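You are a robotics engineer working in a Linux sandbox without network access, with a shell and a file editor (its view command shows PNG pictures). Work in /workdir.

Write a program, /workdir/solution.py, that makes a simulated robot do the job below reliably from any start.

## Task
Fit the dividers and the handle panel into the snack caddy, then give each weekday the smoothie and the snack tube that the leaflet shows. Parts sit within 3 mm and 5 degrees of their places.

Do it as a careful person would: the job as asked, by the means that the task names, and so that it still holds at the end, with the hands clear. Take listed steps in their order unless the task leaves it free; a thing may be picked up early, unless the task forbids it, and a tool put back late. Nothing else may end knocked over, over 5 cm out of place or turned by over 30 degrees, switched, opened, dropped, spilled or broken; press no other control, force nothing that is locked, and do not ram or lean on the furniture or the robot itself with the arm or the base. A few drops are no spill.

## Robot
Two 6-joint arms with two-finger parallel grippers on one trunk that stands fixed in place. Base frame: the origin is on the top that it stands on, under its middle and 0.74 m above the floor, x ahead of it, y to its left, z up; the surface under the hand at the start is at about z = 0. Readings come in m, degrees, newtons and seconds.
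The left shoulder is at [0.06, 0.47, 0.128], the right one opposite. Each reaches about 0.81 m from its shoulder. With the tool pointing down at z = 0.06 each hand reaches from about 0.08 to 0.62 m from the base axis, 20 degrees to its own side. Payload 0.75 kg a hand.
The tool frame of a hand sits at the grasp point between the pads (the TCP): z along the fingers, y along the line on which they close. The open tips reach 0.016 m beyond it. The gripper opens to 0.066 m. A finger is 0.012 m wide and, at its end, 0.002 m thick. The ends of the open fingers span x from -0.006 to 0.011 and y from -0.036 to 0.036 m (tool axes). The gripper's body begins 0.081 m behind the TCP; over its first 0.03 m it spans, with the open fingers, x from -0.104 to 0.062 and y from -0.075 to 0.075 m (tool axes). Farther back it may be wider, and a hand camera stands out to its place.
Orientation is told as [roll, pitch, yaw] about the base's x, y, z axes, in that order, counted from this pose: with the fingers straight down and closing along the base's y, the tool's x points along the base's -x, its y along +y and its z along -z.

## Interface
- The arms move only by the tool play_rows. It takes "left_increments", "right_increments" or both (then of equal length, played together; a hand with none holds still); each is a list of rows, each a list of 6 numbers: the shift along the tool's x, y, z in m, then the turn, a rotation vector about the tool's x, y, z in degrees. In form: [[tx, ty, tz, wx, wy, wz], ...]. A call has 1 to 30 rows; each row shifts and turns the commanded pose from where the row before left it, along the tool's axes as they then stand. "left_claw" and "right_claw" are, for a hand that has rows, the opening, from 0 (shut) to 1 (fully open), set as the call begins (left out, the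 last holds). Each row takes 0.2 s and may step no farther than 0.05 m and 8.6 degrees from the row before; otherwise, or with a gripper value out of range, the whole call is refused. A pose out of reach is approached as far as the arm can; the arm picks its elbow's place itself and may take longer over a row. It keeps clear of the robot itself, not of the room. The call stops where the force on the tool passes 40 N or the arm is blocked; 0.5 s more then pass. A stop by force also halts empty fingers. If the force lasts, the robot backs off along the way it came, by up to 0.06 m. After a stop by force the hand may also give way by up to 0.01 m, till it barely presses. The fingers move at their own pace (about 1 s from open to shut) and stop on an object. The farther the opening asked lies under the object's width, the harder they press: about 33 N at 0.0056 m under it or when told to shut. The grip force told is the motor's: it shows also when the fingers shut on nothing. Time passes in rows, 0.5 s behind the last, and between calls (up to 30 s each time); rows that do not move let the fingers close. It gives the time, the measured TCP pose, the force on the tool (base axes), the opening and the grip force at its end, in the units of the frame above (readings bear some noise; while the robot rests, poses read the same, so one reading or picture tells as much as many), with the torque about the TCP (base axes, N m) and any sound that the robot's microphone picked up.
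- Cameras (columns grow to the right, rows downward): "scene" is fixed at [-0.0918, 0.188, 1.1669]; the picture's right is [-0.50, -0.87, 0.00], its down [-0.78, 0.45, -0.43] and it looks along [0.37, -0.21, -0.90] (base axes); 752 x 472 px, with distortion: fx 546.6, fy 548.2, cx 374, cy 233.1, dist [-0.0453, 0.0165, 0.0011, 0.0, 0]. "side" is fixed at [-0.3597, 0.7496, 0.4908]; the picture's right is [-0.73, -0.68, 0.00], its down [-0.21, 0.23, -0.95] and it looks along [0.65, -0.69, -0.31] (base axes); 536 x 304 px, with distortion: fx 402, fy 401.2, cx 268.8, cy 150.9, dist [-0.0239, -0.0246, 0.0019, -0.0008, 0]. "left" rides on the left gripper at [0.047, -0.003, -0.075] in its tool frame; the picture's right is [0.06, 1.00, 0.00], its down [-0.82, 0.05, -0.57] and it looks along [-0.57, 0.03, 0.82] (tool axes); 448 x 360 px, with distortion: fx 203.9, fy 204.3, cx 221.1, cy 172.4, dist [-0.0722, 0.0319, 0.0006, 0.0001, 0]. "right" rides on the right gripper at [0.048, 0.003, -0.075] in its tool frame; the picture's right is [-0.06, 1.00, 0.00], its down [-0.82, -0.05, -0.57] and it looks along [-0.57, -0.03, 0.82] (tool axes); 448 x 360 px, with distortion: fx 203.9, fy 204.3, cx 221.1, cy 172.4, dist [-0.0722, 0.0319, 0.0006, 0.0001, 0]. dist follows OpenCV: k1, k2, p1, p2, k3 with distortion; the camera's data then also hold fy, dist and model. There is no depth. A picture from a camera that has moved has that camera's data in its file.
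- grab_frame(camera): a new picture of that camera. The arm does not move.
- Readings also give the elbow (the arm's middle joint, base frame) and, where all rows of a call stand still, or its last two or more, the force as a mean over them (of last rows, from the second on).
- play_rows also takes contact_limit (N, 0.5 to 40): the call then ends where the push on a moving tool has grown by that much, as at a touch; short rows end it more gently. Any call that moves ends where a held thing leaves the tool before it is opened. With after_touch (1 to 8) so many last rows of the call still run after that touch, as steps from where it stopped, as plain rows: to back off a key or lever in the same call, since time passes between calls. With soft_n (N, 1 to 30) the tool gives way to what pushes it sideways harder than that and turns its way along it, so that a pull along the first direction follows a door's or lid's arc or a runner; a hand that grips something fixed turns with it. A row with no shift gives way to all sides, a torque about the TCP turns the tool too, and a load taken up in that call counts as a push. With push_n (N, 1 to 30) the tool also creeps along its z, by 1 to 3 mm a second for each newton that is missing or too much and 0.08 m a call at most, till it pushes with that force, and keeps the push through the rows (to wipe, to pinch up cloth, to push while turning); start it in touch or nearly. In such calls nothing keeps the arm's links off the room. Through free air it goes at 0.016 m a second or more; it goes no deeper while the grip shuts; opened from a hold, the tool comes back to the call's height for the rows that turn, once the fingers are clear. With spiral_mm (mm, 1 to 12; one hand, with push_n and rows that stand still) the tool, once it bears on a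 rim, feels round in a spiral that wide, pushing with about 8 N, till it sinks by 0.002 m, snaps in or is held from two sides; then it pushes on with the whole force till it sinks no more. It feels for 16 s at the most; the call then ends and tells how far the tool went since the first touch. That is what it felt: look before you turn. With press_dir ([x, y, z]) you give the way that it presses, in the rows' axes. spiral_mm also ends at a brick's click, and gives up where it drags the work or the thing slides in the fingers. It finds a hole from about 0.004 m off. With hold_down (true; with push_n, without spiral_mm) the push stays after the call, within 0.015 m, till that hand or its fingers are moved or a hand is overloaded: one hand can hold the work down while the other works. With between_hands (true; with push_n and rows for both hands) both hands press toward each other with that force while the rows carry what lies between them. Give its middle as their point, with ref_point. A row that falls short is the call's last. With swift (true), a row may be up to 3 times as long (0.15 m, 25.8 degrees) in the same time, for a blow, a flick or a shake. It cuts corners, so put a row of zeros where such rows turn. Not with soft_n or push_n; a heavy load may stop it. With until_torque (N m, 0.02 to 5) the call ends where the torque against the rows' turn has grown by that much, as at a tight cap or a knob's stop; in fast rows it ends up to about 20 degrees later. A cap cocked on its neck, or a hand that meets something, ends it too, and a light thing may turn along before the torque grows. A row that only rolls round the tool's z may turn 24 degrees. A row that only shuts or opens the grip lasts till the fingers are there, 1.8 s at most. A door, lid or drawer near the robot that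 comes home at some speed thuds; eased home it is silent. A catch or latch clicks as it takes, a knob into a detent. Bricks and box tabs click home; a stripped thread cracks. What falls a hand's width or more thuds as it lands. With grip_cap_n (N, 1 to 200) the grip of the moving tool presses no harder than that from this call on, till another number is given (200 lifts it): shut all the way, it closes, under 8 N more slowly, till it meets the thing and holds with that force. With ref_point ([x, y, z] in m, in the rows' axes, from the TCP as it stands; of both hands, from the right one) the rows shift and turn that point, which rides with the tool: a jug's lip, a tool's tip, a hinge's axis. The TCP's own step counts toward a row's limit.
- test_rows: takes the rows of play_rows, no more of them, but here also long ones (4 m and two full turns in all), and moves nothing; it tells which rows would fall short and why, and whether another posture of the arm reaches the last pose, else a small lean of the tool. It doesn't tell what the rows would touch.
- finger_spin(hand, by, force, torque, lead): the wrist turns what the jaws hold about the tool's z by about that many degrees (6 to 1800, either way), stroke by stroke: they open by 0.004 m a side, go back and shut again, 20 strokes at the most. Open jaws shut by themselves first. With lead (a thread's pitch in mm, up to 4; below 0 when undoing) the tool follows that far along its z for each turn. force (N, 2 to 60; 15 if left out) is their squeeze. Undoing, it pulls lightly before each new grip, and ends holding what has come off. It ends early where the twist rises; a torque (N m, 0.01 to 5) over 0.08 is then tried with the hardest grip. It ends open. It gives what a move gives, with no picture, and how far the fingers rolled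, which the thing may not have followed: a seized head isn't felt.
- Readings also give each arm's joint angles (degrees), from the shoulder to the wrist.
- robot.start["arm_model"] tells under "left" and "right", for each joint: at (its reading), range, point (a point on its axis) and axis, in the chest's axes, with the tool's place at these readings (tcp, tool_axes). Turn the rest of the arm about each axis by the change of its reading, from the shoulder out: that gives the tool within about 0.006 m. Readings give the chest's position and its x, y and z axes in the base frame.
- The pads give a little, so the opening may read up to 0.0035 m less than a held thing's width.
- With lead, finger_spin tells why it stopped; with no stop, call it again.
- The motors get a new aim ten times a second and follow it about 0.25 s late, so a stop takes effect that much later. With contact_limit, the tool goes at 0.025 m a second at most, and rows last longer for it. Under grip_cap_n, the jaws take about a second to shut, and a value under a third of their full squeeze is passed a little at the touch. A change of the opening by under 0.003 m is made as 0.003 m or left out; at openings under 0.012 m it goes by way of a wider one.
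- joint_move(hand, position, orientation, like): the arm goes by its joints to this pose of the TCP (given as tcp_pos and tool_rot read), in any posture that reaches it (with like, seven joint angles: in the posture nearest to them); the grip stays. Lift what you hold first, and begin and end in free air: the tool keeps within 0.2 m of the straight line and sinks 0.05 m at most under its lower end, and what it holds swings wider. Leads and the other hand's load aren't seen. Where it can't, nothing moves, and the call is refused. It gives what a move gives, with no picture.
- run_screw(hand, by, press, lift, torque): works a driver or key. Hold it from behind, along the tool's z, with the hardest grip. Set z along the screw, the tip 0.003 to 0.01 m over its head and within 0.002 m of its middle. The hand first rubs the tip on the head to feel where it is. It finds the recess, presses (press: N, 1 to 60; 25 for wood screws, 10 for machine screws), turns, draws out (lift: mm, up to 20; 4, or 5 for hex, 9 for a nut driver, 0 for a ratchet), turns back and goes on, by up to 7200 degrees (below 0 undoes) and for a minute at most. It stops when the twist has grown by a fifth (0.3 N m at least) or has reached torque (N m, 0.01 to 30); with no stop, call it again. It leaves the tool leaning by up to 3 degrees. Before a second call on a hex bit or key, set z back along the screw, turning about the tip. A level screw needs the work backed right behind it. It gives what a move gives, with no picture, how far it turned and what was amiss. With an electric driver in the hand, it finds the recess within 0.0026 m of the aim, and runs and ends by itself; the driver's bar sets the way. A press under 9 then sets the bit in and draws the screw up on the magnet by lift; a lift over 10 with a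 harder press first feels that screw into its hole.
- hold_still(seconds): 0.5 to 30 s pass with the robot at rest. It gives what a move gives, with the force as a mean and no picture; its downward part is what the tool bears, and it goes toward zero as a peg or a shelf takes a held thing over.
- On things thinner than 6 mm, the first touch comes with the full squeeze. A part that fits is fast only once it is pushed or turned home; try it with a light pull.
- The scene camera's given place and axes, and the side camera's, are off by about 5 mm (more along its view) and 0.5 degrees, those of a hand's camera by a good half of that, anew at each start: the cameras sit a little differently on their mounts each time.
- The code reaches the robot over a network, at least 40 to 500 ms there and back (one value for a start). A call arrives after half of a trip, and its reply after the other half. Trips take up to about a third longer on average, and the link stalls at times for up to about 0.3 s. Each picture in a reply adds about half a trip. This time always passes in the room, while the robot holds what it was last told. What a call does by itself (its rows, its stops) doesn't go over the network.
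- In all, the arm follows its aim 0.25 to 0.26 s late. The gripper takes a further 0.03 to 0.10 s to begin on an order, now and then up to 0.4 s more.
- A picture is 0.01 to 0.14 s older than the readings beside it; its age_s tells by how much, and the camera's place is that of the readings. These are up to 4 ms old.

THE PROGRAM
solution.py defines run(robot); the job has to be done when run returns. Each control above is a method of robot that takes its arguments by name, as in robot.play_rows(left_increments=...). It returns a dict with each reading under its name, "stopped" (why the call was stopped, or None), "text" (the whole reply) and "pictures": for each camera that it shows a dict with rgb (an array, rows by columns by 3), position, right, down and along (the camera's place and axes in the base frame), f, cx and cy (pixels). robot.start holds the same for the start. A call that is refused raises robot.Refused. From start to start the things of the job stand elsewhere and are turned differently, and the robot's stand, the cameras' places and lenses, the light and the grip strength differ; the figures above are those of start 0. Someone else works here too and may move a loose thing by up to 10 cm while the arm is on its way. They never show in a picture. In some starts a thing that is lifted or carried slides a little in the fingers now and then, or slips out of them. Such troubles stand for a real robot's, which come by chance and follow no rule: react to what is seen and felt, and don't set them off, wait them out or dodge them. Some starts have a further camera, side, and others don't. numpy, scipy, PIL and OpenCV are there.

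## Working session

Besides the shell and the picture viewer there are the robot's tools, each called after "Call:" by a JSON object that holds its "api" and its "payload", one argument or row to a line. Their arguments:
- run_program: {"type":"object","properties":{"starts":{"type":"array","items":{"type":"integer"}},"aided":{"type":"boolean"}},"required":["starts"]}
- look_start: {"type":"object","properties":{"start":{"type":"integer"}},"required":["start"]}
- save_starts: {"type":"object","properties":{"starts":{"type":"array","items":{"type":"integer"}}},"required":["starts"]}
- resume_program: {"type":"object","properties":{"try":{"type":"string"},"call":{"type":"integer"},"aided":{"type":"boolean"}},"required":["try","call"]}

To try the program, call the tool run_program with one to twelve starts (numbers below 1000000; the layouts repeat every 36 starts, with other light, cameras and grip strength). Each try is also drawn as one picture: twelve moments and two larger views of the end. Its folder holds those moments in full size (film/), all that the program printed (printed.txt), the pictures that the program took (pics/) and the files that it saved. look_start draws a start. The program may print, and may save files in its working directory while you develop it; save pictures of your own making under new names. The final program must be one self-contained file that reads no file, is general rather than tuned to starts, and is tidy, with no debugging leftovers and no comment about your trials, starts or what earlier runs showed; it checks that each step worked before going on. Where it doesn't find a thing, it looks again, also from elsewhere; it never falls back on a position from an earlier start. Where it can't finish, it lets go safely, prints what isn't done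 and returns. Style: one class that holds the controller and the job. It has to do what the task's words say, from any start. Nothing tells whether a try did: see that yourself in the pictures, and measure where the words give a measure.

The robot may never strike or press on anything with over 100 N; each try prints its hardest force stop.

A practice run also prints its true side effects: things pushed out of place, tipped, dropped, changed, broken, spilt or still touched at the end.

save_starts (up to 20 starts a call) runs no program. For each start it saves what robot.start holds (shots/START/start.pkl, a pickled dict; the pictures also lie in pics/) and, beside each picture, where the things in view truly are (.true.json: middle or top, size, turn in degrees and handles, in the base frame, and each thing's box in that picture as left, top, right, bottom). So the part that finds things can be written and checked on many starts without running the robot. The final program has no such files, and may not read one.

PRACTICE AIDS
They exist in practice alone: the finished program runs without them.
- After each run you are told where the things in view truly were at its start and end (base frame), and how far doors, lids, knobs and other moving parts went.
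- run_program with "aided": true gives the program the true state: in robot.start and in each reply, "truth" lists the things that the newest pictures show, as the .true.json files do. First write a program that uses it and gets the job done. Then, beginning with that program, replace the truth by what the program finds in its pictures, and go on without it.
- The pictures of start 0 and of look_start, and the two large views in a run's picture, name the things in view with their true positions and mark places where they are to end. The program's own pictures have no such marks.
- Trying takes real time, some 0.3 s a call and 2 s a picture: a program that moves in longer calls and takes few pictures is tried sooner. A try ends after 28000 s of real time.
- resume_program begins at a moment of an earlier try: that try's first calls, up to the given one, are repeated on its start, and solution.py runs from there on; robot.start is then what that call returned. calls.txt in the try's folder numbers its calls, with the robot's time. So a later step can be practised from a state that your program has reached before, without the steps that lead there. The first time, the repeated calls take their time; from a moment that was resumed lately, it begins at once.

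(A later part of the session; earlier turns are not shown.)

```bash
cd /workdir && cat src/50_robot.py
```

```text
# ---------------------------------------------------------------- the estimate
# One Kalman filter holds how the joints' readings and the cameras' mounts err, where the fixtures stand, and how
# the one thing in focus lies off its noted pose. "slack" is the part of a joint's error that changes as it moves.

HANDS, OTHER = ("left", "right"), {"left": "right", "right": "left"}
FIXTURES = {"table": slab_shape(*TABLE, 0.0), "leaflet": leaflet_shape(), "rack": rack_shape(), "caddy": caddy_shape(),
            "board": slab_shape(*BOARD, BOARD_TOP)}
FOOTPRINTS = {"leaflet": (SHEET[:2], (0, 0.3)), "rack": RACK, "caddy": ((-LENGTH, LENGTH), (-WIDTH, WIDTH))}
SLACK = np.array([0.12, 0.15, 0.15, 0.45, 0.45, 0.5])
ARM_SPREADS = {"": (0.8, 0.8, 0.8, 1.7, 1.7, 2.7), " slack": SLACK, " mount": (0.002, 0.002, 0.004, 0.25, 0.25, 0.25)}
SPREADS = {hand + part: spread for hand in HANDS for part, spread in ARM_SPREADS.items()}
SPREADS.update({name: (0.05, 0.05, 5) for name in FIXTURES}, table=(0.05, 0.05, 0.3),
               scene=(0.006, 0.006, 0.01, 0.6, 0.6, 0.6), focus=(0.001, 0.001, 0.001, 1, 1, 1))
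SCALE = np.concatenate(list(SPREADS.values()))
SLOT = dict(zip(SPREADS, np.split(np.arange(len(SCALE)), np.cumsum([len(s) for s in SPREADS.values()]))))
MODEL_ERROR = np.array([0.0002, 0.0002, 0.0003, 0.12, 0.12, 0.08])
GOOD_SCORE, ITEM_SCORE, SURE_SCORE, EMPTY, GENTLE = 0.45, 0.54, 0.58, 0.0012, 14
SEATED = (0.0005, 0.0005, 0.002, 0.2, 1.5, 0.2)
STRICTNESS = ((1, 0.003), (4, 0.003), (4, -0.002), (4, -0.007), (4, -0.012))


class CaddyJob:
    """Controls both arms and does the job with them."""

    def __init__(self, robot):
        self.robot, self.reading = robot, robot.start
        self.troubles = (RuntimeError, np.linalg.LinAlgError, robot.Refused)
        self.x, self.cov = np.zeros(len(SCALE)), np.diag(SCALE ** 2)
        self.arms = {}
        for hand in HANDS:
            chain = make_chain(robot.start["arm_model"][hand], np.array(robot.start["chest position"]))
            T, camera = self.read_pose(hand), make_camera(robot.start["pictures"][hand])
            self.arms[hand] = Record(chain=chain, q=solve(chain, T), command=T, adrift=True, mount=inv(T) @ camera.T,
                                     lead=np.zeros((6, 2)), lead_cov=np.tile(np.diag([0.04, 0.015]), (6, 1, 1)))
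        self.scene = make_camera(robot.start["pictures"]["scene"]).T
        self.parts = [Record(name="divider" if index < 4 else "handle panel", size=DIVIDER if index < 4 else PANEL,
                             shape=divider_shape() if index < 4 else panel_shape(), on="rack", T=place)
                      for index, place in enumerate(RACK_PLACES)]
        self.items, self.found, self.white, self.focus, self.home = [], set(), {}, None, np.zeros(3)

    # ------------------------------------------------------------ where things are

    def read_pose(self, hand):
        turn = Rotation.from_euler("xyz", self.reading[hand + "_tool_rot"], degrees=True)
        return pose(self.reading[hand + "_tcp_pos"], turn.as_matrix() @ DOWN)

    def opening(self, hand):
        return max(self.reading[hand + "_opening"], 0.0)

    def joints(self, hand, x=None):
        x = self.x if x is None else x
        return self.arms[hand].q + x[SLOT[hand]] + x[SLOT[hand + " slack"]]

    def frame(self, name, x=None):
        """The pose of a tool ("left"), a camera ("left camera"), a fixture or the base."""
        x = self.x if x is None else x
        owner, _, camera = name.partition(" ")
        if owner in HANDS:
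            T = forward(self.arms[owner].chain, self.joints(owner, x))
            return T @ self.arms[owner].mount @ twist(x[SLOT[owner + " mount"]]) if camera else T
        if owner == "scene":
            return self.scene @ twist(x[SLOT["scene"]])
        return np.eye(4) if owner == "base" else flat_pose(*x[SLOT[owner]])

    def place(self, thing, x=None):
        """A thing's pose T is noted in the frame that it is on."""
        x = self.x if x is None else x
        T = self.frame(thing.on, x) @ thing.T
        return T @ twist(x[SLOT["focus"]]) if thing is self.focus else T

    def attend(self, thing, spread, on=None, T=None):
        """Makes a thing the one in focus, with that spread; it may go with another frame from now on."""
        if self.focus:
            self.focus.T = self.focus.T @ twist(self.x[SLOT["focus"]])
        self.doubt("focus", spread, np.zeros(6))
        self.focus, on = thing, on or thing.on
        thing.T, thing.on = inv(self.frame(on)) @ self.place(thing) if T is None else T, on

    def lose(self, thing):
        thing.on, thing.stray = None, True

    def held(self, hand):
        return next((thing for thing in self.parts + self.items if thing.on == hand), None)

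    def doubt(self, name, spread, value=None):
        """Widens a part of the estimate; with a value, it starts afresh from that."""
        slot = SLOT[name]
        if value is not None:
            self.x[slot], self.cov[slot], self.cov[:, slot] = value, 0, 0
        self.cov[slot, slot] += np.square(spread)

    def loosen(self, spread):
        """The held thing in focus may have slid and turned by that spread about the middle of the pads.
        A plate that is held by its edges may also have tipped."""
        T, slot = inv(PADS) @ self.focus.T, SLOT["focus"]
        spread = np.add(spread, (0, 0, 0, 2 * abs(T[1, 2]), 0, 0))
        J = jacobian(lambda v: untwist(inv(T) @ twist(v) @ T), np.zeros(6), spread)
        self.cov[np.ix_(slot, slot)] += J @ J.T

    def things(self, *but):
        """The parts and the items whose places are known."""
        return [thing for thing in self.parts + self.items
                if thing.on in (*self.found, *HANDS, "base") and not any(thing is other for other in but)]

    def outside(self, name, xs, ys, points):
        """How far the points lie outside a rectangle that is given in a fixture's axes; below zero, inside."""
        local = apply(inv(self.frame(name)), np.c_[points[:, :2], np.zeros(len(points))])[:, :2]
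        return (abs(local - (np.mean(xs), np.mean(ys))) - (np.ptp(xs) / 2, np.ptp(ys) / 2)).max(1)

    def free_room(self, points, but=None):
        """How far places on the table are from its edge, the robot, the leaflet, the rack and the caddy."""
        rooms = [np.linalg.norm(points[:, :2] - arm.chain.shoulder[:2], axis=1) - FOOT for arm in self.arms.values()]
        rooms += [self.outside(name, *FOOTPRINTS[name], points) for name in FOOTPRINTS if name in self.found - {but}]
        rooms += [np.linalg.norm(points[:, :2], axis=1) - MAST, -self.outside("table", *TABLE, points)]
        return np.min(rooms, axis=0)

    def room_for(self, name, points):
        """Above zero where a fixture may be; the board is under the snacks."""
        if name != "board":
            return self.free_room(points, name)
        middle = np.median([item.T[:2, 3] for item in self.items if item.on == "base"], axis=0)
        return np.minimum(self.free_room(points) - 0.01, 0.27 - np.linalg.norm(points[:, :2] - middle, axis=1))

    def ground(self, points):
        """The height on which an item would rest at each place; nan where there can be none."""
        return np.where(self.free_room(points) > 0.008, BOARD_TOP * (self.outside("board", *BOARD, points) < 0), np.nan)

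    def points_on(self, thing):
        return apply(self.place(thing), edge_points(thing.shape))

    def obstacles(self, *but):
        """All that a gripper must keep off: points on the things and on the robot, and the walls."""
        clouds = [self.points_on(thing) for thing in self.things(*but) if thing.on not in HANDS]
        sheet = [(x, -0.006, z) for x in np.linspace(*SHEET[:2], 29) for z in np.linspace(*SHEET[2:], 21)]
        for name, points in (("caddy", edge_points(caddy_shape())), ("leaflet", apply(SHEET_POSE, sheet))):
            if name in self.found and name not in but:
                clouds.append(apply(self.frame(name), points))
        for z in np.arange(0, 0.45, 0.02):
            clouds.append(ring(MAST if z < 0.03 else 0.03, z))
            foot = ring(FOOT if z < 0.03 else 0.06, z, 24)
            clouds += [foot + arm.chain.shoulder * (1, 1, 0) for arm in self.arms.values()]
        x, y, _ = self.x[SLOT["table"]]
        return Record(points=np.vstack(clouds), far_wall=x + TABLE[0][1] - 0.006, right_wall=y + TABLE[1][0] + 0.006)

    # ------------------------------------------------------------ looking

    def snap(self, name):
        """A new picture, with the robot and what it holds as its cover."""
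        camera = make_camera(self.robot.grab_frame(camera=name)["pictures"][name])
        camera.name, camera.T = name + " camera", self.frame(name + " camera")
        return camera

    def cover(self, camera, *but):
        """What may hide something in a picture, in the camera's axes."""
        shape, back = new_shape(), inv(self.frame(camera.name))
        for hand, arm in self.arms.items():
            if camera.name.startswith(hand):
                fingers = gripper_shape(round(self.opening(hand) * 1000), False, 0.0015)
                add_shape(shape, fingers, back @ self.frame(hand))
            else:
                add_shape(shape, arm_shape(arm.chain, self.joints(hand), self.opening(hand)), back)
        for thing in self.things(*but):
            add_shape(shape, thing.shape, back @ self.place(thing), edges=False)
        for name in self.found & {"caddy", "leaflet"} - set(filter(lambda other: isinstance(other, str), but)):
            add_shape(shape, FIXTURES[name], back @ self.frame(name), edges=False)
        return shape

    def observe(self, camera, shape, where, cover=None, needed=GOOD_SCORE):
        """Fits a shape, which the estimate x puts at where(x), to a picture.
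        A good and credible fit corrects the estimate."""
        def seen(x):
            return inv(self.frame(camera.name, x)) @ where(x)

        expected = seen(self.x)
        H = jacobian(lambda x: untwist(inv(expected) @ seen(x)), self.x, SCALE) / SCALE
        prior = H @ self.cov @ H.T
        wide = 2 * prior + np.diag((2 * MODEL_ERROR) ** 2)
        shrink = np.minimum(1, np.repeat([0.018, 5.0], 3) / np.sqrt(np.diag(wide)))
        root = np.linalg.cholesky(wide * np.outer(shrink, shrink))
        fit = search([make_sight(camera, shape, lambda z: expected @ twist(root @ z), cover)], np.ones(6))
        if fit.score < needed or fit.support < 12:
            return None
        vague = np.linalg.inv(np.linalg.inv(fit.cov) - 0.999 * np.eye(6))
        noise = 3 * root @ vague @ root.T + np.diag(MODEL_ERROR ** 2)
        news = root @ vague @ np.linalg.solve(fit.cov, fit.x)
        if news @ np.linalg.solve(prior + noise, news) > 25:
            return None
        gain = self.cov @ H.T @ np.linalg.inv(prior + noise)
        self.x = self.x + gain @ news
        keep = np.eye(len(SCALE)) - gain @ H
        self.cov = keep @ self.cov @ keep.T + gain @ noise @ gain.T
        camera.T = self.frame(camera.name)
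        return fit

    def assembly(self, name, camera):
        """A fixture's shape with the parts that stand in it, and what may hide them."""
        shape, own = add_shape(new_shape(), FIXTURES[name], np.eye(4)), [part for part in self.parts if part.on == name]
        for part in own:
            add_shape(shape, part.shape, part.T)
        return shape, self.cover(camera, name, *own)

    def look_at(self, name, camera):
        shape, cover = self.assembly(name, camera)
        return self.observe(camera, shape, lambda x: self.frame(name, x), cover)

    def find(self, name, camera):
        """Searches the whole picture for a fixture."""
        shape, cover = self.assembly(name, camera)
        spread, turns = (0.005, 0.005, 2.0), 180 if name in ("caddy", "board") else 360
        if name == "table":
            places, spread = [(0.33, 0.0, 0.0)], (0.05, 0.05, 0.6)
        elif name == "leaflet":
            places, spread = leaflet_places(camera, cover, self.frame("table")[0, 3] + TABLE[0][1]), (0.008, 0.025, 2.0)
        else:
            level = {"rack": BOARD_TOP + DIVIDER.height, "caddy": RIM, "board": BOARD_TOP}[name]
            places = likely_places(camera, shape, level, cover, lambda points: self.room_for(name, points), turns)
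        former = self.x[SLOT[name]]
        fits = [fit_place(camera, shape, (x, y, former[2] + wrap(yaw - former[2], turns)), spread, cover)
                for x, y, yaw in places]
        if name in self.found:
            fits.append(fit_place(camera, shape, former, spread, cover))
            fits[-1].merit *= 1.15
        fit = max(fits, key=lambda fit: fit.merit, default=None)
        if not fit or fit.score < GOOD_SCORE or fit.support < 25:
            return False
        place = fit.place * (1, 1, name != "table")
        self.doubt(name, SPREADS[name], place)
        if name == "caddy" and (name not in self.found or shifted(former, place) > 0.02):
            self.home = self.home + place - former
        self.found.add(name)
        self.arms["right"].chain.wall = self.x[SLOT["table"]][1] + TABLE[1][0]
        if self.look_at(name, camera):
            return True
        # A clear sighting that is not credible shows that the camera's own place is known less well than thought.
        owner = camera.name.split()[0]
        if fit.score > SURE_SCORE:
            self.doubt(owner, SPREADS[owner])
        return bool(self.look_at(name, camera))

    def look_at_focus(self, camera, needed=GOOD_SCORE):
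        thing, shape = self.focus, self.focus.shape
        if thing.size in (SMOOTHIE, TUBE):
            eye = apply(inv(self.place(thing)), camera.T[:3, 3])
            shape, needed = round_shape(thing.size, eye), max(needed, ITEM_SCORE)
        return self.observe(camera, shape, lambda x: self.place(thing, x), self.cover(camera, thing), needed)

    def survey(self, camera):
        """Looks for the loose items in a picture and notes their poses; gives those that it has seen."""
        shares, offers, taken = colour_shares(camera.channels - self.white[camera.name]), [], []
        if any(item.stray for item in self.items):
            self.look_at("caddy", camera)
        for kind in KINDS:
            loose = [item for item in self.items if item.name == kind and item.on in ("base", None)]
            offers += self.offers(camera, shares, loose) if loose else []
        for offer in sorted(offers, key=lambda offer: -offer.worth):
            if offer.worth > 0.75 and not any(clash(offer, other) for other in taken):
                self.attend(offer.item, np.zeros(6), "base", offer.T)
                if apart(offer.T, self.cell_pose(offer.item)) < 0.014:
                    self.attend(offer.item, np.zeros(6), "caddy", pose((*offer.item.cell, FLOOR)))
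                    offer.item.stray = False
                taken.append(offer)
        return [offer.item for offer in taken]

    def offers(self, camera, shares, loose):
        """Poses in which a picture may show each of the loose items of one kind."""
        twins = [self.points_on(thing) for thing in self.contents() if thing.name == loose[0].name]
        paint = kind_paint(camera, shares, loose[0], self.cover(camera, *loose), twins)
        noted = [stance_of(paint.size, self.place(item)) for item in loose if item.on]
        likely = item_guesses(paint, lambda stances: self.ground(stances) + resting_height(paint.size, stances[:, 4]),
                               True, 2 + 2 * len(loose), noted)
        pairs = list(product(loose, [sighting(paint, *guess, True) for guess in likely]))
        strays = [item for item in loose if item.stray and "scene" not in camera.name]
        pairs += product(strays, self.stray_sightings(paint, loose, noted) if strays else ())
        return [Record(item=item, T=seen.T, ray=seen.ray, worth=seen.worth - self.surprise(item, seen.T))
                for item, seen in pairs]

    def stray_sightings(self, paint, loose, noted):
        """An item that has gone astray may also stand in an empty cell, or lie or lean on something."""
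        tree = KDTree(self.obstacles(*loose).points)

        def height(stances):
            along = np.linspace(-0.3, 0.3, 4)[:, None] * paint.size.height
            cores = stances[:, None, :3] + stance_axes(stances)[:, None] * along
            room = np.minimum(tree.query(cores, distance_upper_bound=0.02)[0], cores[..., 2]).min(1)
            return np.where((room > 0.5 * paint.size.radius) & (stances[:, 2] < 0.14), stances[:, 2], np.nan)

        cells = [self.cell_pose(item) for item in self.items if item.on != "caddy"]
        shares = paint_match(paint, np.array([stance_of(paint.size, T) for T in cells]), 0.4)[1]
        found = [sighting(paint, share, T, True) for share, T in zip(shares, cells) if share > 0.1]
        found += [sighting(paint, *guess, False) for guess in item_guesses(paint, height, False, 4, noted)]
        return [seen for seen in found if seen.outline > 0.62]

    def surprise(self, item, T):
        """What speaks against finding an item in the pose T: that it was elsewhere, or that it was missed there."""
        missed, way = sum(apart(T, other) < 0.03 for other in item.missed), apart(T, item.T)
        return 0.15 * missed + (min(3 * way, 0.22) + 0.4 * (way > 0.16) if item.on else 0.15)

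    def lookouts(self, hand, target, azimuths, elevation, distance):
        """Takes a hand's camera to places from which it sees the target clear of the fingers; gives its pictures."""
        arm, obstacles = self.arms[hand], self.obstacles()
        for azimuth in azimuths:
            view = rot("z", azimuth) @ rot("y", elevation)[:, 0]
            T = tool_pose(np.subtract(target, distance * view), azimuth, 75 - elevation) @ pose(-arm.mount[:3, 3])
            if reach(arm.chain, T) is not None and gripper_gap(T, FULL_OPENING, obstacles) > 0.02:
                self.travel(hand, T, FULL_OPENING)
                yield self.snap(hand)

    def hand_views(self, hand):
        """A hand's pictures of its side of the table."""
        shoulder = self.arms[hand].chain.shoulder
        for azimuth in np.sign(-shoulder[1]) * np.array([35, 70, 0]):
            yield from self.lookouts(hand, shoulder * (1, 1, 0) + 0.38 * rot("z", azimuth)[:, 0], [azimuth], 68, 0.35)

    def caddy_views(self, hand, elevation, side=90):
        """A hand's pictures of the caddy, first from before a long wall (side 90) or a short one (side 0)."""
        x, y, yaw = self.x[SLOT["caddy"]]
        ahead = bearing((x, y) - self.arms[hand].chain.shoulder[:2])
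        azimuths = sorted(ahead + np.arange(-75, 76, 15),
                          key=lambda azimuth: abs(wrap(azimuth - yaw - side, 180)) + 0.5 * abs(azimuth - ahead))
        return self.lookouts(hand, (x, y, 0.03), azimuths[:6], elevation, 0.28)

    def views(self):
        """Pictures of the table from ever more places."""
        for hand in HANDS:
            self.park(hand)
        yield self.snap("scene")
        for hand in ("right", "left"):
            for camera in () if self.held(hand) else self.hand_views(hand):
                yield self.snap("scene")
                yield camera
            self.park(hand)

    def seek(self, name):
        if not any(self.find(name, camera) for camera in self.views()):
            raise RuntimeError(f"the {name} is nowhere to be seen")

    def shows(self, name, camera):
        """Whether enough of a fixture's noted place is in a picture."""
        shape, cover = self.assembly(name, camera)
        sight = make_sight(camera, shape, lambda _: inv(camera.T) @ self.frame(name), cover)
        sample_edges(sight, None)
        return sight.weights.sum() > 50

    def check(self, name, *cameras):
        """Takes a closer look at a fixture, which may have been nudged or moved."""
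        cameras = [camera for camera in cameras if self.shows(name, camera)] or [self.snap("scene")]
        self.doubt(name, (0.001, 0.001, 0.5))
        fits = [self.look_at(name, camera) for camera in cameras]
        if any(fit and fit.score > SURE_SCORE for fit in fits):
            return
        x, cov = self.x.copy(), self.cov.copy()
        if not any(self.find(name, camera) for camera in cameras):
            self.x, self.cov = x, cov
            if any(fits):
                return
        elif shifted(x[SLOT[name]], self.x[SLOT[name]]) < 0.012:
            return
        # Either it has been moved, or the cameras' places are known less well than thought.
        for owner in ("scene", *HANDS):
            self.doubt(owner, np.multiply(SPREADS[owner], 0.5))
        raise RuntimeError(f"the {name} is not where it was")

    # ------------------------------------------------------------ moving

    def take(self, reading):
        """Takes over a new reading; a joint that has moved has a new slack."""
        self.reading = reading
        for hand, arm in self.arms.items():
            told = np.delete(reading[hand + "_joint angles"], 2) * arm.chain.signs
            q = solve(arm.chain, self.read_pose(hand), told)
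            q = told if q is None or abs(q - told).max() > 3 else q
            keep, slot = np.exp(-abs(q - arm.q) / [10, 10, 10, 3, 3, 3]), SLOT[hand + " slack"]
            self.x[slot] *= keep
            self.cov[slot] *= keep[:, None]
            self.cov[:, slot] *= keep
            self.doubt(hand + " slack", SLACK * np.sqrt(1 - keep ** 2))
            arm.lead_cov += np.diag([0.015, 0.002]) * min(1.0, 0.03 + abs(q - arm.q)[:3].max() / 30)
            arm.q = q

    def anchor(self, hand):
        """A move by the joints to where the tool is, after which the commanded pose is known exactly."""
        arm, T = self.arms[hand], self.read_pose(hand)
        turn, q = Rotation.from_matrix(T[:3, :3] @ DOWN).as_euler("xyz", degrees=True), solve(arm.chain, T)
        like = np.insert((arm.q if q is None else q) * arm.chain.signs, 2, 0.0)
        with suppress(self.robot.Refused):
            self.take(self.robot.joint_move(hand=hand, position=T[:3, 3].tolist(), orientation=turn.tolist(),
                                            like=like.tolist()))
            arm.command, arm.adrift = T, False

    def follow(self, hand, way, opening=None, free=True, **options):
        """Plays a way of true joint angles, leading each joint by its sag and friction.
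        In free air, the lead is corrected by how the joints have followed."""
        arm = self.arms[hand]
        error, q, sense, rows = self.joints(hand) - arm.q, arm.q, np.zeros(6), []
        for goal in way:
            moves = abs(goal - error - q) > 0.04
            sense, q = np.where(moves, np.sign(goal - error - q), sense), np.where(moves, goal - error, q)
            sag, band = give(arm.chain, q)
            led = forward(arm.chain, q - sag + arm.lead[:, 0] + sense * (band + arm.lead[:, 1]))
            for aim in between(arm.command, led, 0.048, 8.3):
                rows.append(untwist(inv(arm.command) @ aim).tolist())
                arm.command = aim
        rows.append([0.0] * 6)
        if opening is not None:
            options[hand + "_claw"] = float(np.clip(opening / FULL_OPENING, 0, 1))
        for first in range(0, len(rows), 30):
            self.take(self.robot.play_rows(**{hand + "_increments": rows[first:first + 30]}, **options))
            if self.reading["stopped"]:
                arm.command, arm.adrift = self.read_pose(hand), True
                raise RuntimeError(f"the {hand} arm has stopped: {self.reading['stopped']}")
        if self.held(hand) and self.opening(hand) < EMPTY:
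            raise RuntimeError(f"the {self.held(hand).name} has slipped out")
        miss = q - arm.q
        if free and abs(miss).max() > 2:
            arm.adrift = True
        elif free:
            H = np.c_[np.ones(6), sense]
            spread = np.einsum("jab,jb->ja", arm.lead_cov, H)
            gain = spread * (abs(sense) / ((spread * H).sum(1) + 0.012))[:, None]
            arm.lead += gain * miss[:, None]
            arm.lead_cov -= gain[:, :, None] * spread[:, None, :]

    def move(self, hand, T, step=0.015, **options):
        """Straight to the tool pose T."""
        way = straight_way(self.arms[hand].chain, self.joints(hand), T, step)
        self.follow(hand, way[1:] or way, **options)
        if self.arms[hand].adrift:
            raise RuntimeError(f"the {hand} arm does not get to its goal")

    def settle(self, hand, T, tolerance=0.0009, tries=3):
        """Goes on correcting till the tool is at T; its height matters less."""
        for _ in range(tries):
            now = self.frame(hand)
            shift, turn = (now - T)[:3, 3] * [1, 1, 0.35], untwist(inv(T) @ now)[3:]
            if max(np.linalg.norm(shift), np.linalg.norm(turn) * 0.0014) < tolerance:
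                break
            self.move(hand, T)

    def grip(self, hand, opening, force=200):
        """Moves the fingers alone; gives the opening at which they come to rest."""
        orders = {hand + "_increments": [[0.0] * 6], hand + "_claw": min(opening / FULL_OPENING, 1.0)}
        self.take(self.robot.play_rows(**orders, grip_cap_n=force))
        return self.opening(hand)

    def grasp(self, hand, grip, width, force=200):
        """Shuts the fingers on the thing in focus, in whose axes the tool has the pose grip, and lifts it a little."""
        thing = self.focus
        if not -0.005 < self.grip(hand, 0, force) - width < 0.002 or self.opening(hand) < EMPTY:
            raise RuntimeError(f"the fingers have missed the {thing.name}")
        thing.taken = Record(width=self.opening(hand), force=force, grip=grip, on=thing.on, T=thing.T)
        thing.stray = False
        askew = untwist(inv(self.frame(hand)) @ self.place(thing) @ grip)
        self.attend(thing, np.zeros(6), hand, twist(askew * (1, 0, 1, 0, 1, 0)) @ inv(grip))
        self.loosen((0.0015, 0.0002, 0.0015, 0.3, 1.5, 0.3))
        self.move(hand, raised(self.frame(hand), 0.03), 0.008, free=False)

    def over(self, hand, T, height):
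        """The tool pose that puts the held thing that high over the pose T."""
        return raised(T, height) @ inv(self.place(self.held(hand))) @ self.frame(hand)

    def set_down(self, hand, on, T, opening):
        """Lets go of the held thing in the pose T, which is given in the frame on."""
        thing, goal = self.held(hand), self.frame(on) @ T
        if self.focus is not thing:
            self.attend(thing, np.zeros(6))
        self.travel(hand, self.over(hand, goal, 0.03))
        self.loosen((0.002, 0.0001, 0.002, 0.1, 4, 0.1))
        self.look_at_focus(self.snap(hand))
        self.settle(hand, self.over(hand, goal, 0.02), 0.002)
        self.move(hand, self.over(hand, goal, -0.001), 0.004, free=False)
        self.release(hand, on, T, opening)

    def release(self, hand, on, T, opening):
        """Opens the fingers, notes where that leaves the held thing, and gets clear of it:
        up, or back if a finger is under it."""
        self.attend(self.held(hand), np.zeros(6), on, T)
        self.grip(hand, opening, self.focus.taken.force)
        tool = self.frame(hand)
        self.move(hand, raised(tool, 0.05) if abs(tool[2, 1]) < 0.7 else tool @ pose((0, 0, -0.04)), 0.01, free=False)

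    def put_back(self, hand):
        """Takes the held thing back to where it was picked up, with the hand as it was then."""
        taken = self.held(hand).taken
        self.attend(self.held(hand), np.zeros(6), T=inv(taken.grip))
        self.set_down(hand, taken.on, taken.T, taken.width + 0.012)

    def trace(self, hand, poses, **options):
        """Through tool poses that lie close together, in touch with something."""
        way = [self.joints(hand)]
        for T in poses:
            q = solve(self.arms[hand].chain, T, way[-1])
            way.append(way[-1] if q is None else q)
        self.follow(hand, way[1:], free=False, **options)

    def travel(self, hand, T, opening=None):
        """Up, over everything on the table and down to the tool pose T."""
        arm, obstacles = self.arms[hand], self.obstacles()
        height = 0.27 if self.held(hand) else 0.19
        down = self.way_down(hand, T, height - T[2, 3])
        for _ in range(3):
            up = way_aloft(arm.chain, self.joints(hand), height)
            if arm.adrift:
                if len(up) > 1:
                    self.follow(hand, up, free=False)
                self.anchor(hand)
                up = [self.joints(hand)]
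            swing = swung_way(arm.chain, [up[-1], down[0]], height)
            gaps = [gripper_gap(forward(arm.chain, q), FULL_OPENING, obstacles) for q in (up[-1], *swing)]
            if min(gaps) < min(0.012, gaps[0], gaps[-1]):
                middle = solve(arm.chain, self.park_pose(hand))[:5]
                stops = [up[-1], np.r_[middle, up[-1][5]], np.r_[middle, down[0][5]], down[0]]
                swing = swung_way(arm.chain, stops, height)
            self.follow(hand, up[1:] + swing + ([] if arm.adrift else down[1:]), opening, free=not arm.adrift)
            if not arm.adrift:
                return
        raise RuntimeError(f"the {hand} arm does not get to its goal")

    def way_down(self, hand, T, height):
        """The joints by which the tool comes down to the pose T from that much higher."""
        chain = self.arms[hand].chain
        if joint_room(chain, solve(chain, T)) < -3:
            raise RuntimeError(f"a place is out of the {hand} arm's reach")
        return way_aloft(chain, solve(chain, T), T[2, 3] + height)[::-1]

    def park_pose(self, hand):
        shoulder = self.arms[hand].chain.shoulder
        return tool_pose((shoulder[0] + 0.24, shoulder[1], 0.3), 0, 10)

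    def park(self, hand):
        way = untwist(inv(self.park_pose(hand)) @ self.frame(hand))
        if self.arms[hand].adrift or abs(way[:3]).max() > 0.02 or abs(way[3:]).max() > 10:
            self.travel(hand, self.park_pose(hand))
```

```bash
cd /workdir && cat src/80_job.py; cat exp/dbg.py; cat exp/e3.py; cat b.sh mk.sh
```

```text
    # ------------------------------------------------------------ the job

    def get_ready(self):
        """Learns where the fixtures stand, how the cameras sit and how they see colours."""
        self.find("table", self.snap("scene"))
        for name in ("table", "leaflet", "rack", "caddy"):
            self.seek(name)
        for name in ("scene", *HANDS):
            camera = self.snap(name)
            self.white[camera.name] = table_colour(camera, self.cover(camera)) - np.float32(WOOD[0])
            if name in HANDS:
                self.find_fingers(name, camera)

    def find_fingers(self, hand, first_view):
        for camera in chained([first_view], self.hand_views(hand)):
            if self.observe(camera, finger_edges(self.opening(hand)), lambda x: self.frame(hand, x), needed=0.7):
                return
        raise RuntimeError(f"the {hand} camera does not see its fingers")

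    def read_leaflet(self):
        """Reads from the leaflet's picture from above what belongs into each cell, till two views agree."""
        target = apply(self.frame("leaflet"), plan_points(np.zeros(1), np.zeros(1)))[0]
        ahead, readings = bearing(self.frame("leaflet")[:, 1]), []
        for elevation in (58, 68):
            for camera in self.lookouts("right", target, ahead + np.array([15, 0, 30, -15, 45]), elevation, 0.23):
                kinds = self.look_at("leaflet", camera) and self.read_plan(camera)
                if kinds in readings:
                    self.items = [new_item(kind, cell) for kind, cell in zip(kinds, CELLS)]
                    return
                readings += [kinds] if kinds else []
        raise RuntimeError("the leaflet cannot be read")

    def read_plan(self, camera):
        """The kinds that a picture of the leaflet shows for the cells; None unless each day has one of either sort."""
        spots = np.array(CELLS)[:, None] + np.vstack([ring(0.004, 0, 6), ring(0.008, 0, 12)])[:, :2]
        points = apply(self.frame("leaflet"), plan_points(spots[..., 0], spots[..., 1]))
        colours = pick(camera.channels, project(camera, points))
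        shares = colour_shares(colours - self.white[camera.name])[..., :len(KINDS)].mean(1)
        kinds = [list(KINDS)[index] for index in shares.argmax(1)]
        mixed = all(("smoothie" in back) != ("smoothie" in front) for back, front in zip(kinds[:5], kinds[5:]))
        return kinds if mixed and shares.max(1).min() > 0.2 else None

    def find_snacks(self):
        if not any(self.survey(camera) for camera in self.views()):
            raise RuntimeError("no snack is to be seen")
        self.seek("board")
        self.look_around()

    def find_front(self):
        """Turns the caddy's axes so that the grey weekday strip is on their front."""
        for hand in ("right", "left"):
            for camera in self.caddy_views(hand, 45):
                self.doubt("caddy", (0.003, 0.003, 1))
                self.check("caddy", camera)
                side = np.sign(apply(inv(self.frame("caddy")), camera.T[:3, 3])[1])
                greyer = self.strip_contrast(camera, side)
                if greyer is not None and abs(greyer - 0.22) > 0.1:
                    if (greyer > 0.22) == (side > 0):
                        self.x[SLOT["caddy"][2]] += 180
                    self.home = self.x[SLOT["caddy"]]
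                    return
            self.park(hand)
        raise RuntimeError("the caddy's weekday strip is not to be seen")

    def strip_contrast(self, camera, side):
        """How much greyer a long wall is at the strip's height than above and below; None if too little of it shows."""
        points = apply(self.frame("caddy"), [[(x, side * (WIDTH + 0.002), z) for x in np.linspace(-0.115, 0.115, 47)]
                                             for z in (0.01, np.mean(STRIP), 0.048)])
        pixels = project(camera, points)
        covered = hidden(self.cover(camera, "caddy"), np.zeros(3), apply(inv(camera.T), points.reshape(-1, 3)))
        shown = (in_picture(camera, pixels) & ~covered.reshape(3, -1)).all(0)
        below, strip, above = pick(camera.channels, pixels)[:, shown, 1:].sum(2)
        tall = np.linalg.norm(pixels[0] - pixels[2], axis=1)[shown]
        return np.median((below + above) / 2 - strip) if shown.sum() > 15 and np.median(tall) > 8 else None

    def return_caddy(self):
        self.bring_caddy(lambda place, margin: np.linalg.norm(place[:2] - self.home[:2]) < (0.025 if margin else 0.035)
                         and abs(place[2] - self.home[2]) < (12 if margin else 20))

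    def free_hands(self):
        """Feels whether each hand still has its load; an empty one opens."""
        for hand in HANDS:
            thing = self.held(hand)
            if thing and self.grip(hand, 0, thing.taken.force) < 0.4 * thing.taken.width:
                self.lose(thing)
            if not self.held(hand):
                self.grip(hand, max(self.opening(hand) + 0.008, 0.02))

    def recover(self):
        """Takes the hands out of the way and looks again."""
        self.free_hands()
        if all(part.on not in ("base", None) for part in self.parts):
            self.seek("caddy")
        if any(part.on == "rack" for part in self.parts):
            self.seek("rack")

    def persist(self, step, tries):
        for attempt in range(tries):
            try:
                if attempt:
                    self.recover()
                return step()
            except self.troubles:
                if attempt == tries - 1:
                    raise

    def run(self):
        steps = ((self.get_ready, 2), (self.read_leaflet, 2), (self.find_snacks, 2), (self.find_front, 3),
                 (self.assemble, 8), (self.return_caddy, 3), (self.fill, 20))
        try:
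            for step, tries in steps:
                self.persist(step, tries)
        except self.troubles as trouble:
            left_out = [thing.name for thing in self.parts + self.items if thing.on != "caddy"]
            print(f"Not done, as {trouble}. Not in the caddy:", ", ".join(left_out + ["all snacks"] * (not self.items)))
        for hand in HANDS:
            with suppress(*self.troubles):
                if self.held(hand):
                    self.put_back(hand)
            with suppress(*self.troubles):
                self.park(hand)


def run(robot):
    CaddyJob(robot).run()


import pickle, time, traceback, re
np.set_printoptions(precision=2,suppress=True,linewidth=200)
def _overlay(cam,sight,x,s=1.5):
    im=np.clip((cam.rgb[...,::-1]/255.)**0.75*255,0,255).astype(np.uint8)
    im=cv2.resize(im,None,fx=s,fy=s,interpolation=cv2.INTER_CUBIC)
    sample_edges(sight,x);o,st=colour_steps(cam,sight.pixels,sight.normals,sight.polarity,3)
    for p,m in zip(sight.pixels,(st*np.exp(-0.5*(o/0.9)**2)).max(1)):
        cv2.circle(im,tuple((((p+0.5)*s-0.5)*8).astype(int)),6,(0,255,0) if m>0.4 else (0,0,255),-1,cv2.LINE_AA,3)
    return im
def _mm(v): return (np.asarray(v)*1e3).round(1)
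class Dbg(CaddyJob):
    n=0;truth=None;calls=0
    def log(self,*a): print('%5.0f'%self.reading['time_s'],*a,flush=True,file=open('log.txt','a'))
    def state(self): return dict(state={k:v for k,v in self.__dict__.items() if k not in('robot','reading','truth','troubles')},reading={k:v for k,v in self.reading.items() if k not in('pictures',)})
    def snap(self,name):
        r=self.robot.grab_frame(camera=name);self.truth=r.get('truth')
        class R:
            def grab_frame(s,camera): return r
        robot,self.robot=self.robot,R()
        c=super().snap(name);self.robot=robot
        self.n+=1;c.n=self.n
        pic=dict(r['pictures'][name]);pic['rgb']=cv2.imencode('.png',pic['rgb'])[1]
        pickle.dump(dict(pic=pic,name=name,truth=self.truth,**self.state()),open('s%03d.pkl'%self.n,'wb'))
        return c
    def observe(self,camera,shape,where,cover=None,needed=GOOD_SCORE):
        before=inv(self.frame(camera.name))@where(self.x)
        global search
        real,got=search,[]
        def spy(*a,**k): got.append(real(*a,**k));return got[-1]
        search=spy
        try: fit=super().observe(camera,shape,where,cover,needed)
        finally: search=real
        after=inv(self.frame(camera.name))@where(self.x)
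        d=untwist(inv(before)@after)
        self.log('    obs',camera.n,camera.name[:5],'e%d'%len(shape.edges),'%s %.2f/%d'%('' if fit else 'FAILED',got[0].score,got[0].support),_mm(d[:3]),d[3:].round(1))
        return fit
    def follow(self,hand,way,*a,**k):
        T=forward(self.arms[hand].chain,way[-1]);e=self.joints(hand)-self.arms[hand].q
        try: super().follow(hand,way,*a,**k)
        finally:
            N=forward(self.arms[hand].chain,self.arms[hand].q+e)
            self.log('    go',hand,len(way),(T[:3,3]*1e3).round(0),'miss',_mm(N[:3,3]-T[:3,3]),untwist(inv(T)@N)[3:].round(1),'F',self.reading[hand+'_wrist_force'],'ADRIFT' if self.arms[hand].adrift else '','o%.1f'%(self.opening(hand)*1e3))
    def grip(self,hand,*a,**k):
        w=super().grip(hand,*a,**k);self.log('    grip',hand,np.round(a,4),'->',w,self.reading[hand+'_grip_force']);return w
    def find(self,name,camera):
        r=super().find(name,camera);self.log('  find',name,camera.n,r,_mm(self.x[SLOT[name]][:2]),self.x[SLOT[name]][2].round(1));return r
    def survey(self,camera):
        old=[(i.on,i.T) for i in self.items];r=super().survey(camera)
        self.log('  survey',camera.n,camera.name[:5],*['%s%s:%s'%(i.name[:3],'/%.0f/'%tilt(i.T) if tilt(i.T)%90>0.1 else '_' if tilt(i.T)>45 else '!' if i.on=='caddy' else '','%.0f'%(apart(i.T,T)*1e3) if on else 'new%s'%(i.T[:2,3]*1e3).round(0)) for i,(on,T) in zip(self.items,old) if any(i is o for o in r)],'unknown',[i.name[:3] for i in self.items if not i.on]);return r
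    def heights(self,part,seat):
        h=super().heights(part,seat);d=untwist(inv(self.frame('caddy')@seat)@self.place(part))
        self.log('  heights',_mm(h),'off',_mm(d[:2]),d[3:].round(1));return h
    def put_back(self,hand): self.log('PUTBACK');print('%.0f put back'%self.reading['time_s']);return super().put_back(hand)
    def watch(self,hands,*a):
        r=super().watch(hands,*a);t=self.focus
        if hasattr(t,'cell'):
            P=inv(self.cell_pose(t))@self.place(t);self.log('  foot',_mm(P[:3,3]),'tilt %.1f'%tilt(P))
        return r
    def confirm(self,*a):
        super().confirm(*a);self.log('  confirmed')
    def strip_contrast(self,*a):
        r=super().strip_contrast(*a);self.log('  strip',a[1],r);return r
    def read_plan(self,camera):
        r=super().read_plan(camera);self.log('  plan',r and [k[:3] for k in r]);return r
    def choose_move(self):
        item,m=super().choose_move()
        self.log('MOVE',*((item.name,m[0].hand,m[0].grip.lean,'gaps',_mm([m[0].gap,m[1].gap]),'cell' if m[2].role=='cell' else (_mm(m[2].T[:2,3]),round(tilt(m[2].T)))) if item else ('none',)));return item,m
    def drag(self,hand,grip,goal):
        self.log('DRAG',hand,_mm((goal-self.home)[:2]),(goal-self.home)[2]);super().drag(hand,grip,goal);self.log('  dragged, off',_mm((self.x[SLOT['caddy']]-goal)[:2]),(self.x[SLOT['caddy']]-goal)[2].round(1))
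    def pick_plate(self,part,hand,grip): self.log('PICK',part.name,hand,round(180-tilt(grip)));return super().pick_plate(part,hand,grip)
    def seat_plate(self,part,hand,seat): self.log('SEAT',_mm(seat[0,3]));return super().seat_plate(part,hand,seat)
    def spot_panel(self,part,camera):
        r=super().spot_panel(part,camera);t=[(t['centre'],t['yaw'],t['tilt']) for t in self.truth or () if 'panel' in t['name']]
        self.log('  panel',camera.n,camera.name[:5],r,*((_mm(apply(part.T,(0,0,.0625))).round(),round(bearing(part.T[:,0])),round(tilt(part.T))) if r else ()),t);return r
    def persist(self,step,tries):
        def logged():
            self.log('STEP',step.__name__,'cpu %.0f'%time.process_time());pickle.dump(self.state(),open('at_%s.pkl'%step.__name__,'wb'))
            try: return step()
            except Exception as e:
                self.log('TROUBLE',repr(e)[:200]);str(e) and print('%.0f'%self.reading['time_s'],re.sub(r'the (\w+) arm has stopped: stopped in|; the commanded.*','',str(e))[:100]);raise
        return super().persist(logged,tries)

def verdict(tr):
    cad=[t for t in tr if 'caddy' in t['name']][0];C=inv(flat_pose(*cad['centre'][:2],cad['yaw']));bad=[];worst=0
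    want={n:[] for n in KINDS}
    for x,a,b in zip((-.1,-.05,0,.05,.1),('strawberry','mango','blueberry','strawberry','mango'),('raisin','pistachio','apricot','cashew','almond')):
        want[a+' smoothie'].append((x,.026,.0565));want[b+' tube'].append((x,-.026,.0475))
    want['divider']=[(x,0,.031) for x in GROOVES];want['handle panel']=[(0,0,.069)];n=0
    for t in tr:
        if t['name'] in want:
            n+=1;p=apply(C,t['centre']);d=min((p-w for w in want[t['name']]),key=np.linalg.norm)
            if np.linalg.norm(d)>(0.003 if t['name'] in('divider','handle panel') else 0.008) or t['tilt']>5: bad.append('%s %d/%d'%(t['name'][:3],np.linalg.norm(d)*1e3,t['tilt']))
            else: worst=max(worst,np.linalg.norm(d))
    return ('OK' if not bad and n==15 else 'BAD %d '%n+'; '.join(bad))+' worst %.1f'%(worst*1e3)
def run(robot):
    j=Dbg(robot)
    try: j.run()
    except Exception: j.log(traceback.format_exc());print(traceback.format_exc()[-600:])
    j.snap('scene');v=verdict(j.truth) if j.truth else ''
    j.log('END cpu %.0f'%time.process_time(),v);print(v)
#!/bin/bash
cd /workdir; cat exp/dbg.py exp/${1:-e3}.py > exp/_e.py; ./mk.sh exp/_e.py
#!/bin/bash
# ./mk.sh [exp file]  builds solution.py from src/*.py (+ an experiment that overrides run)
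cd /workdir; cat src/[0-9]*.py $1 > solution.py; python3 -m py_compile solution.py && wc -l solution.py
```

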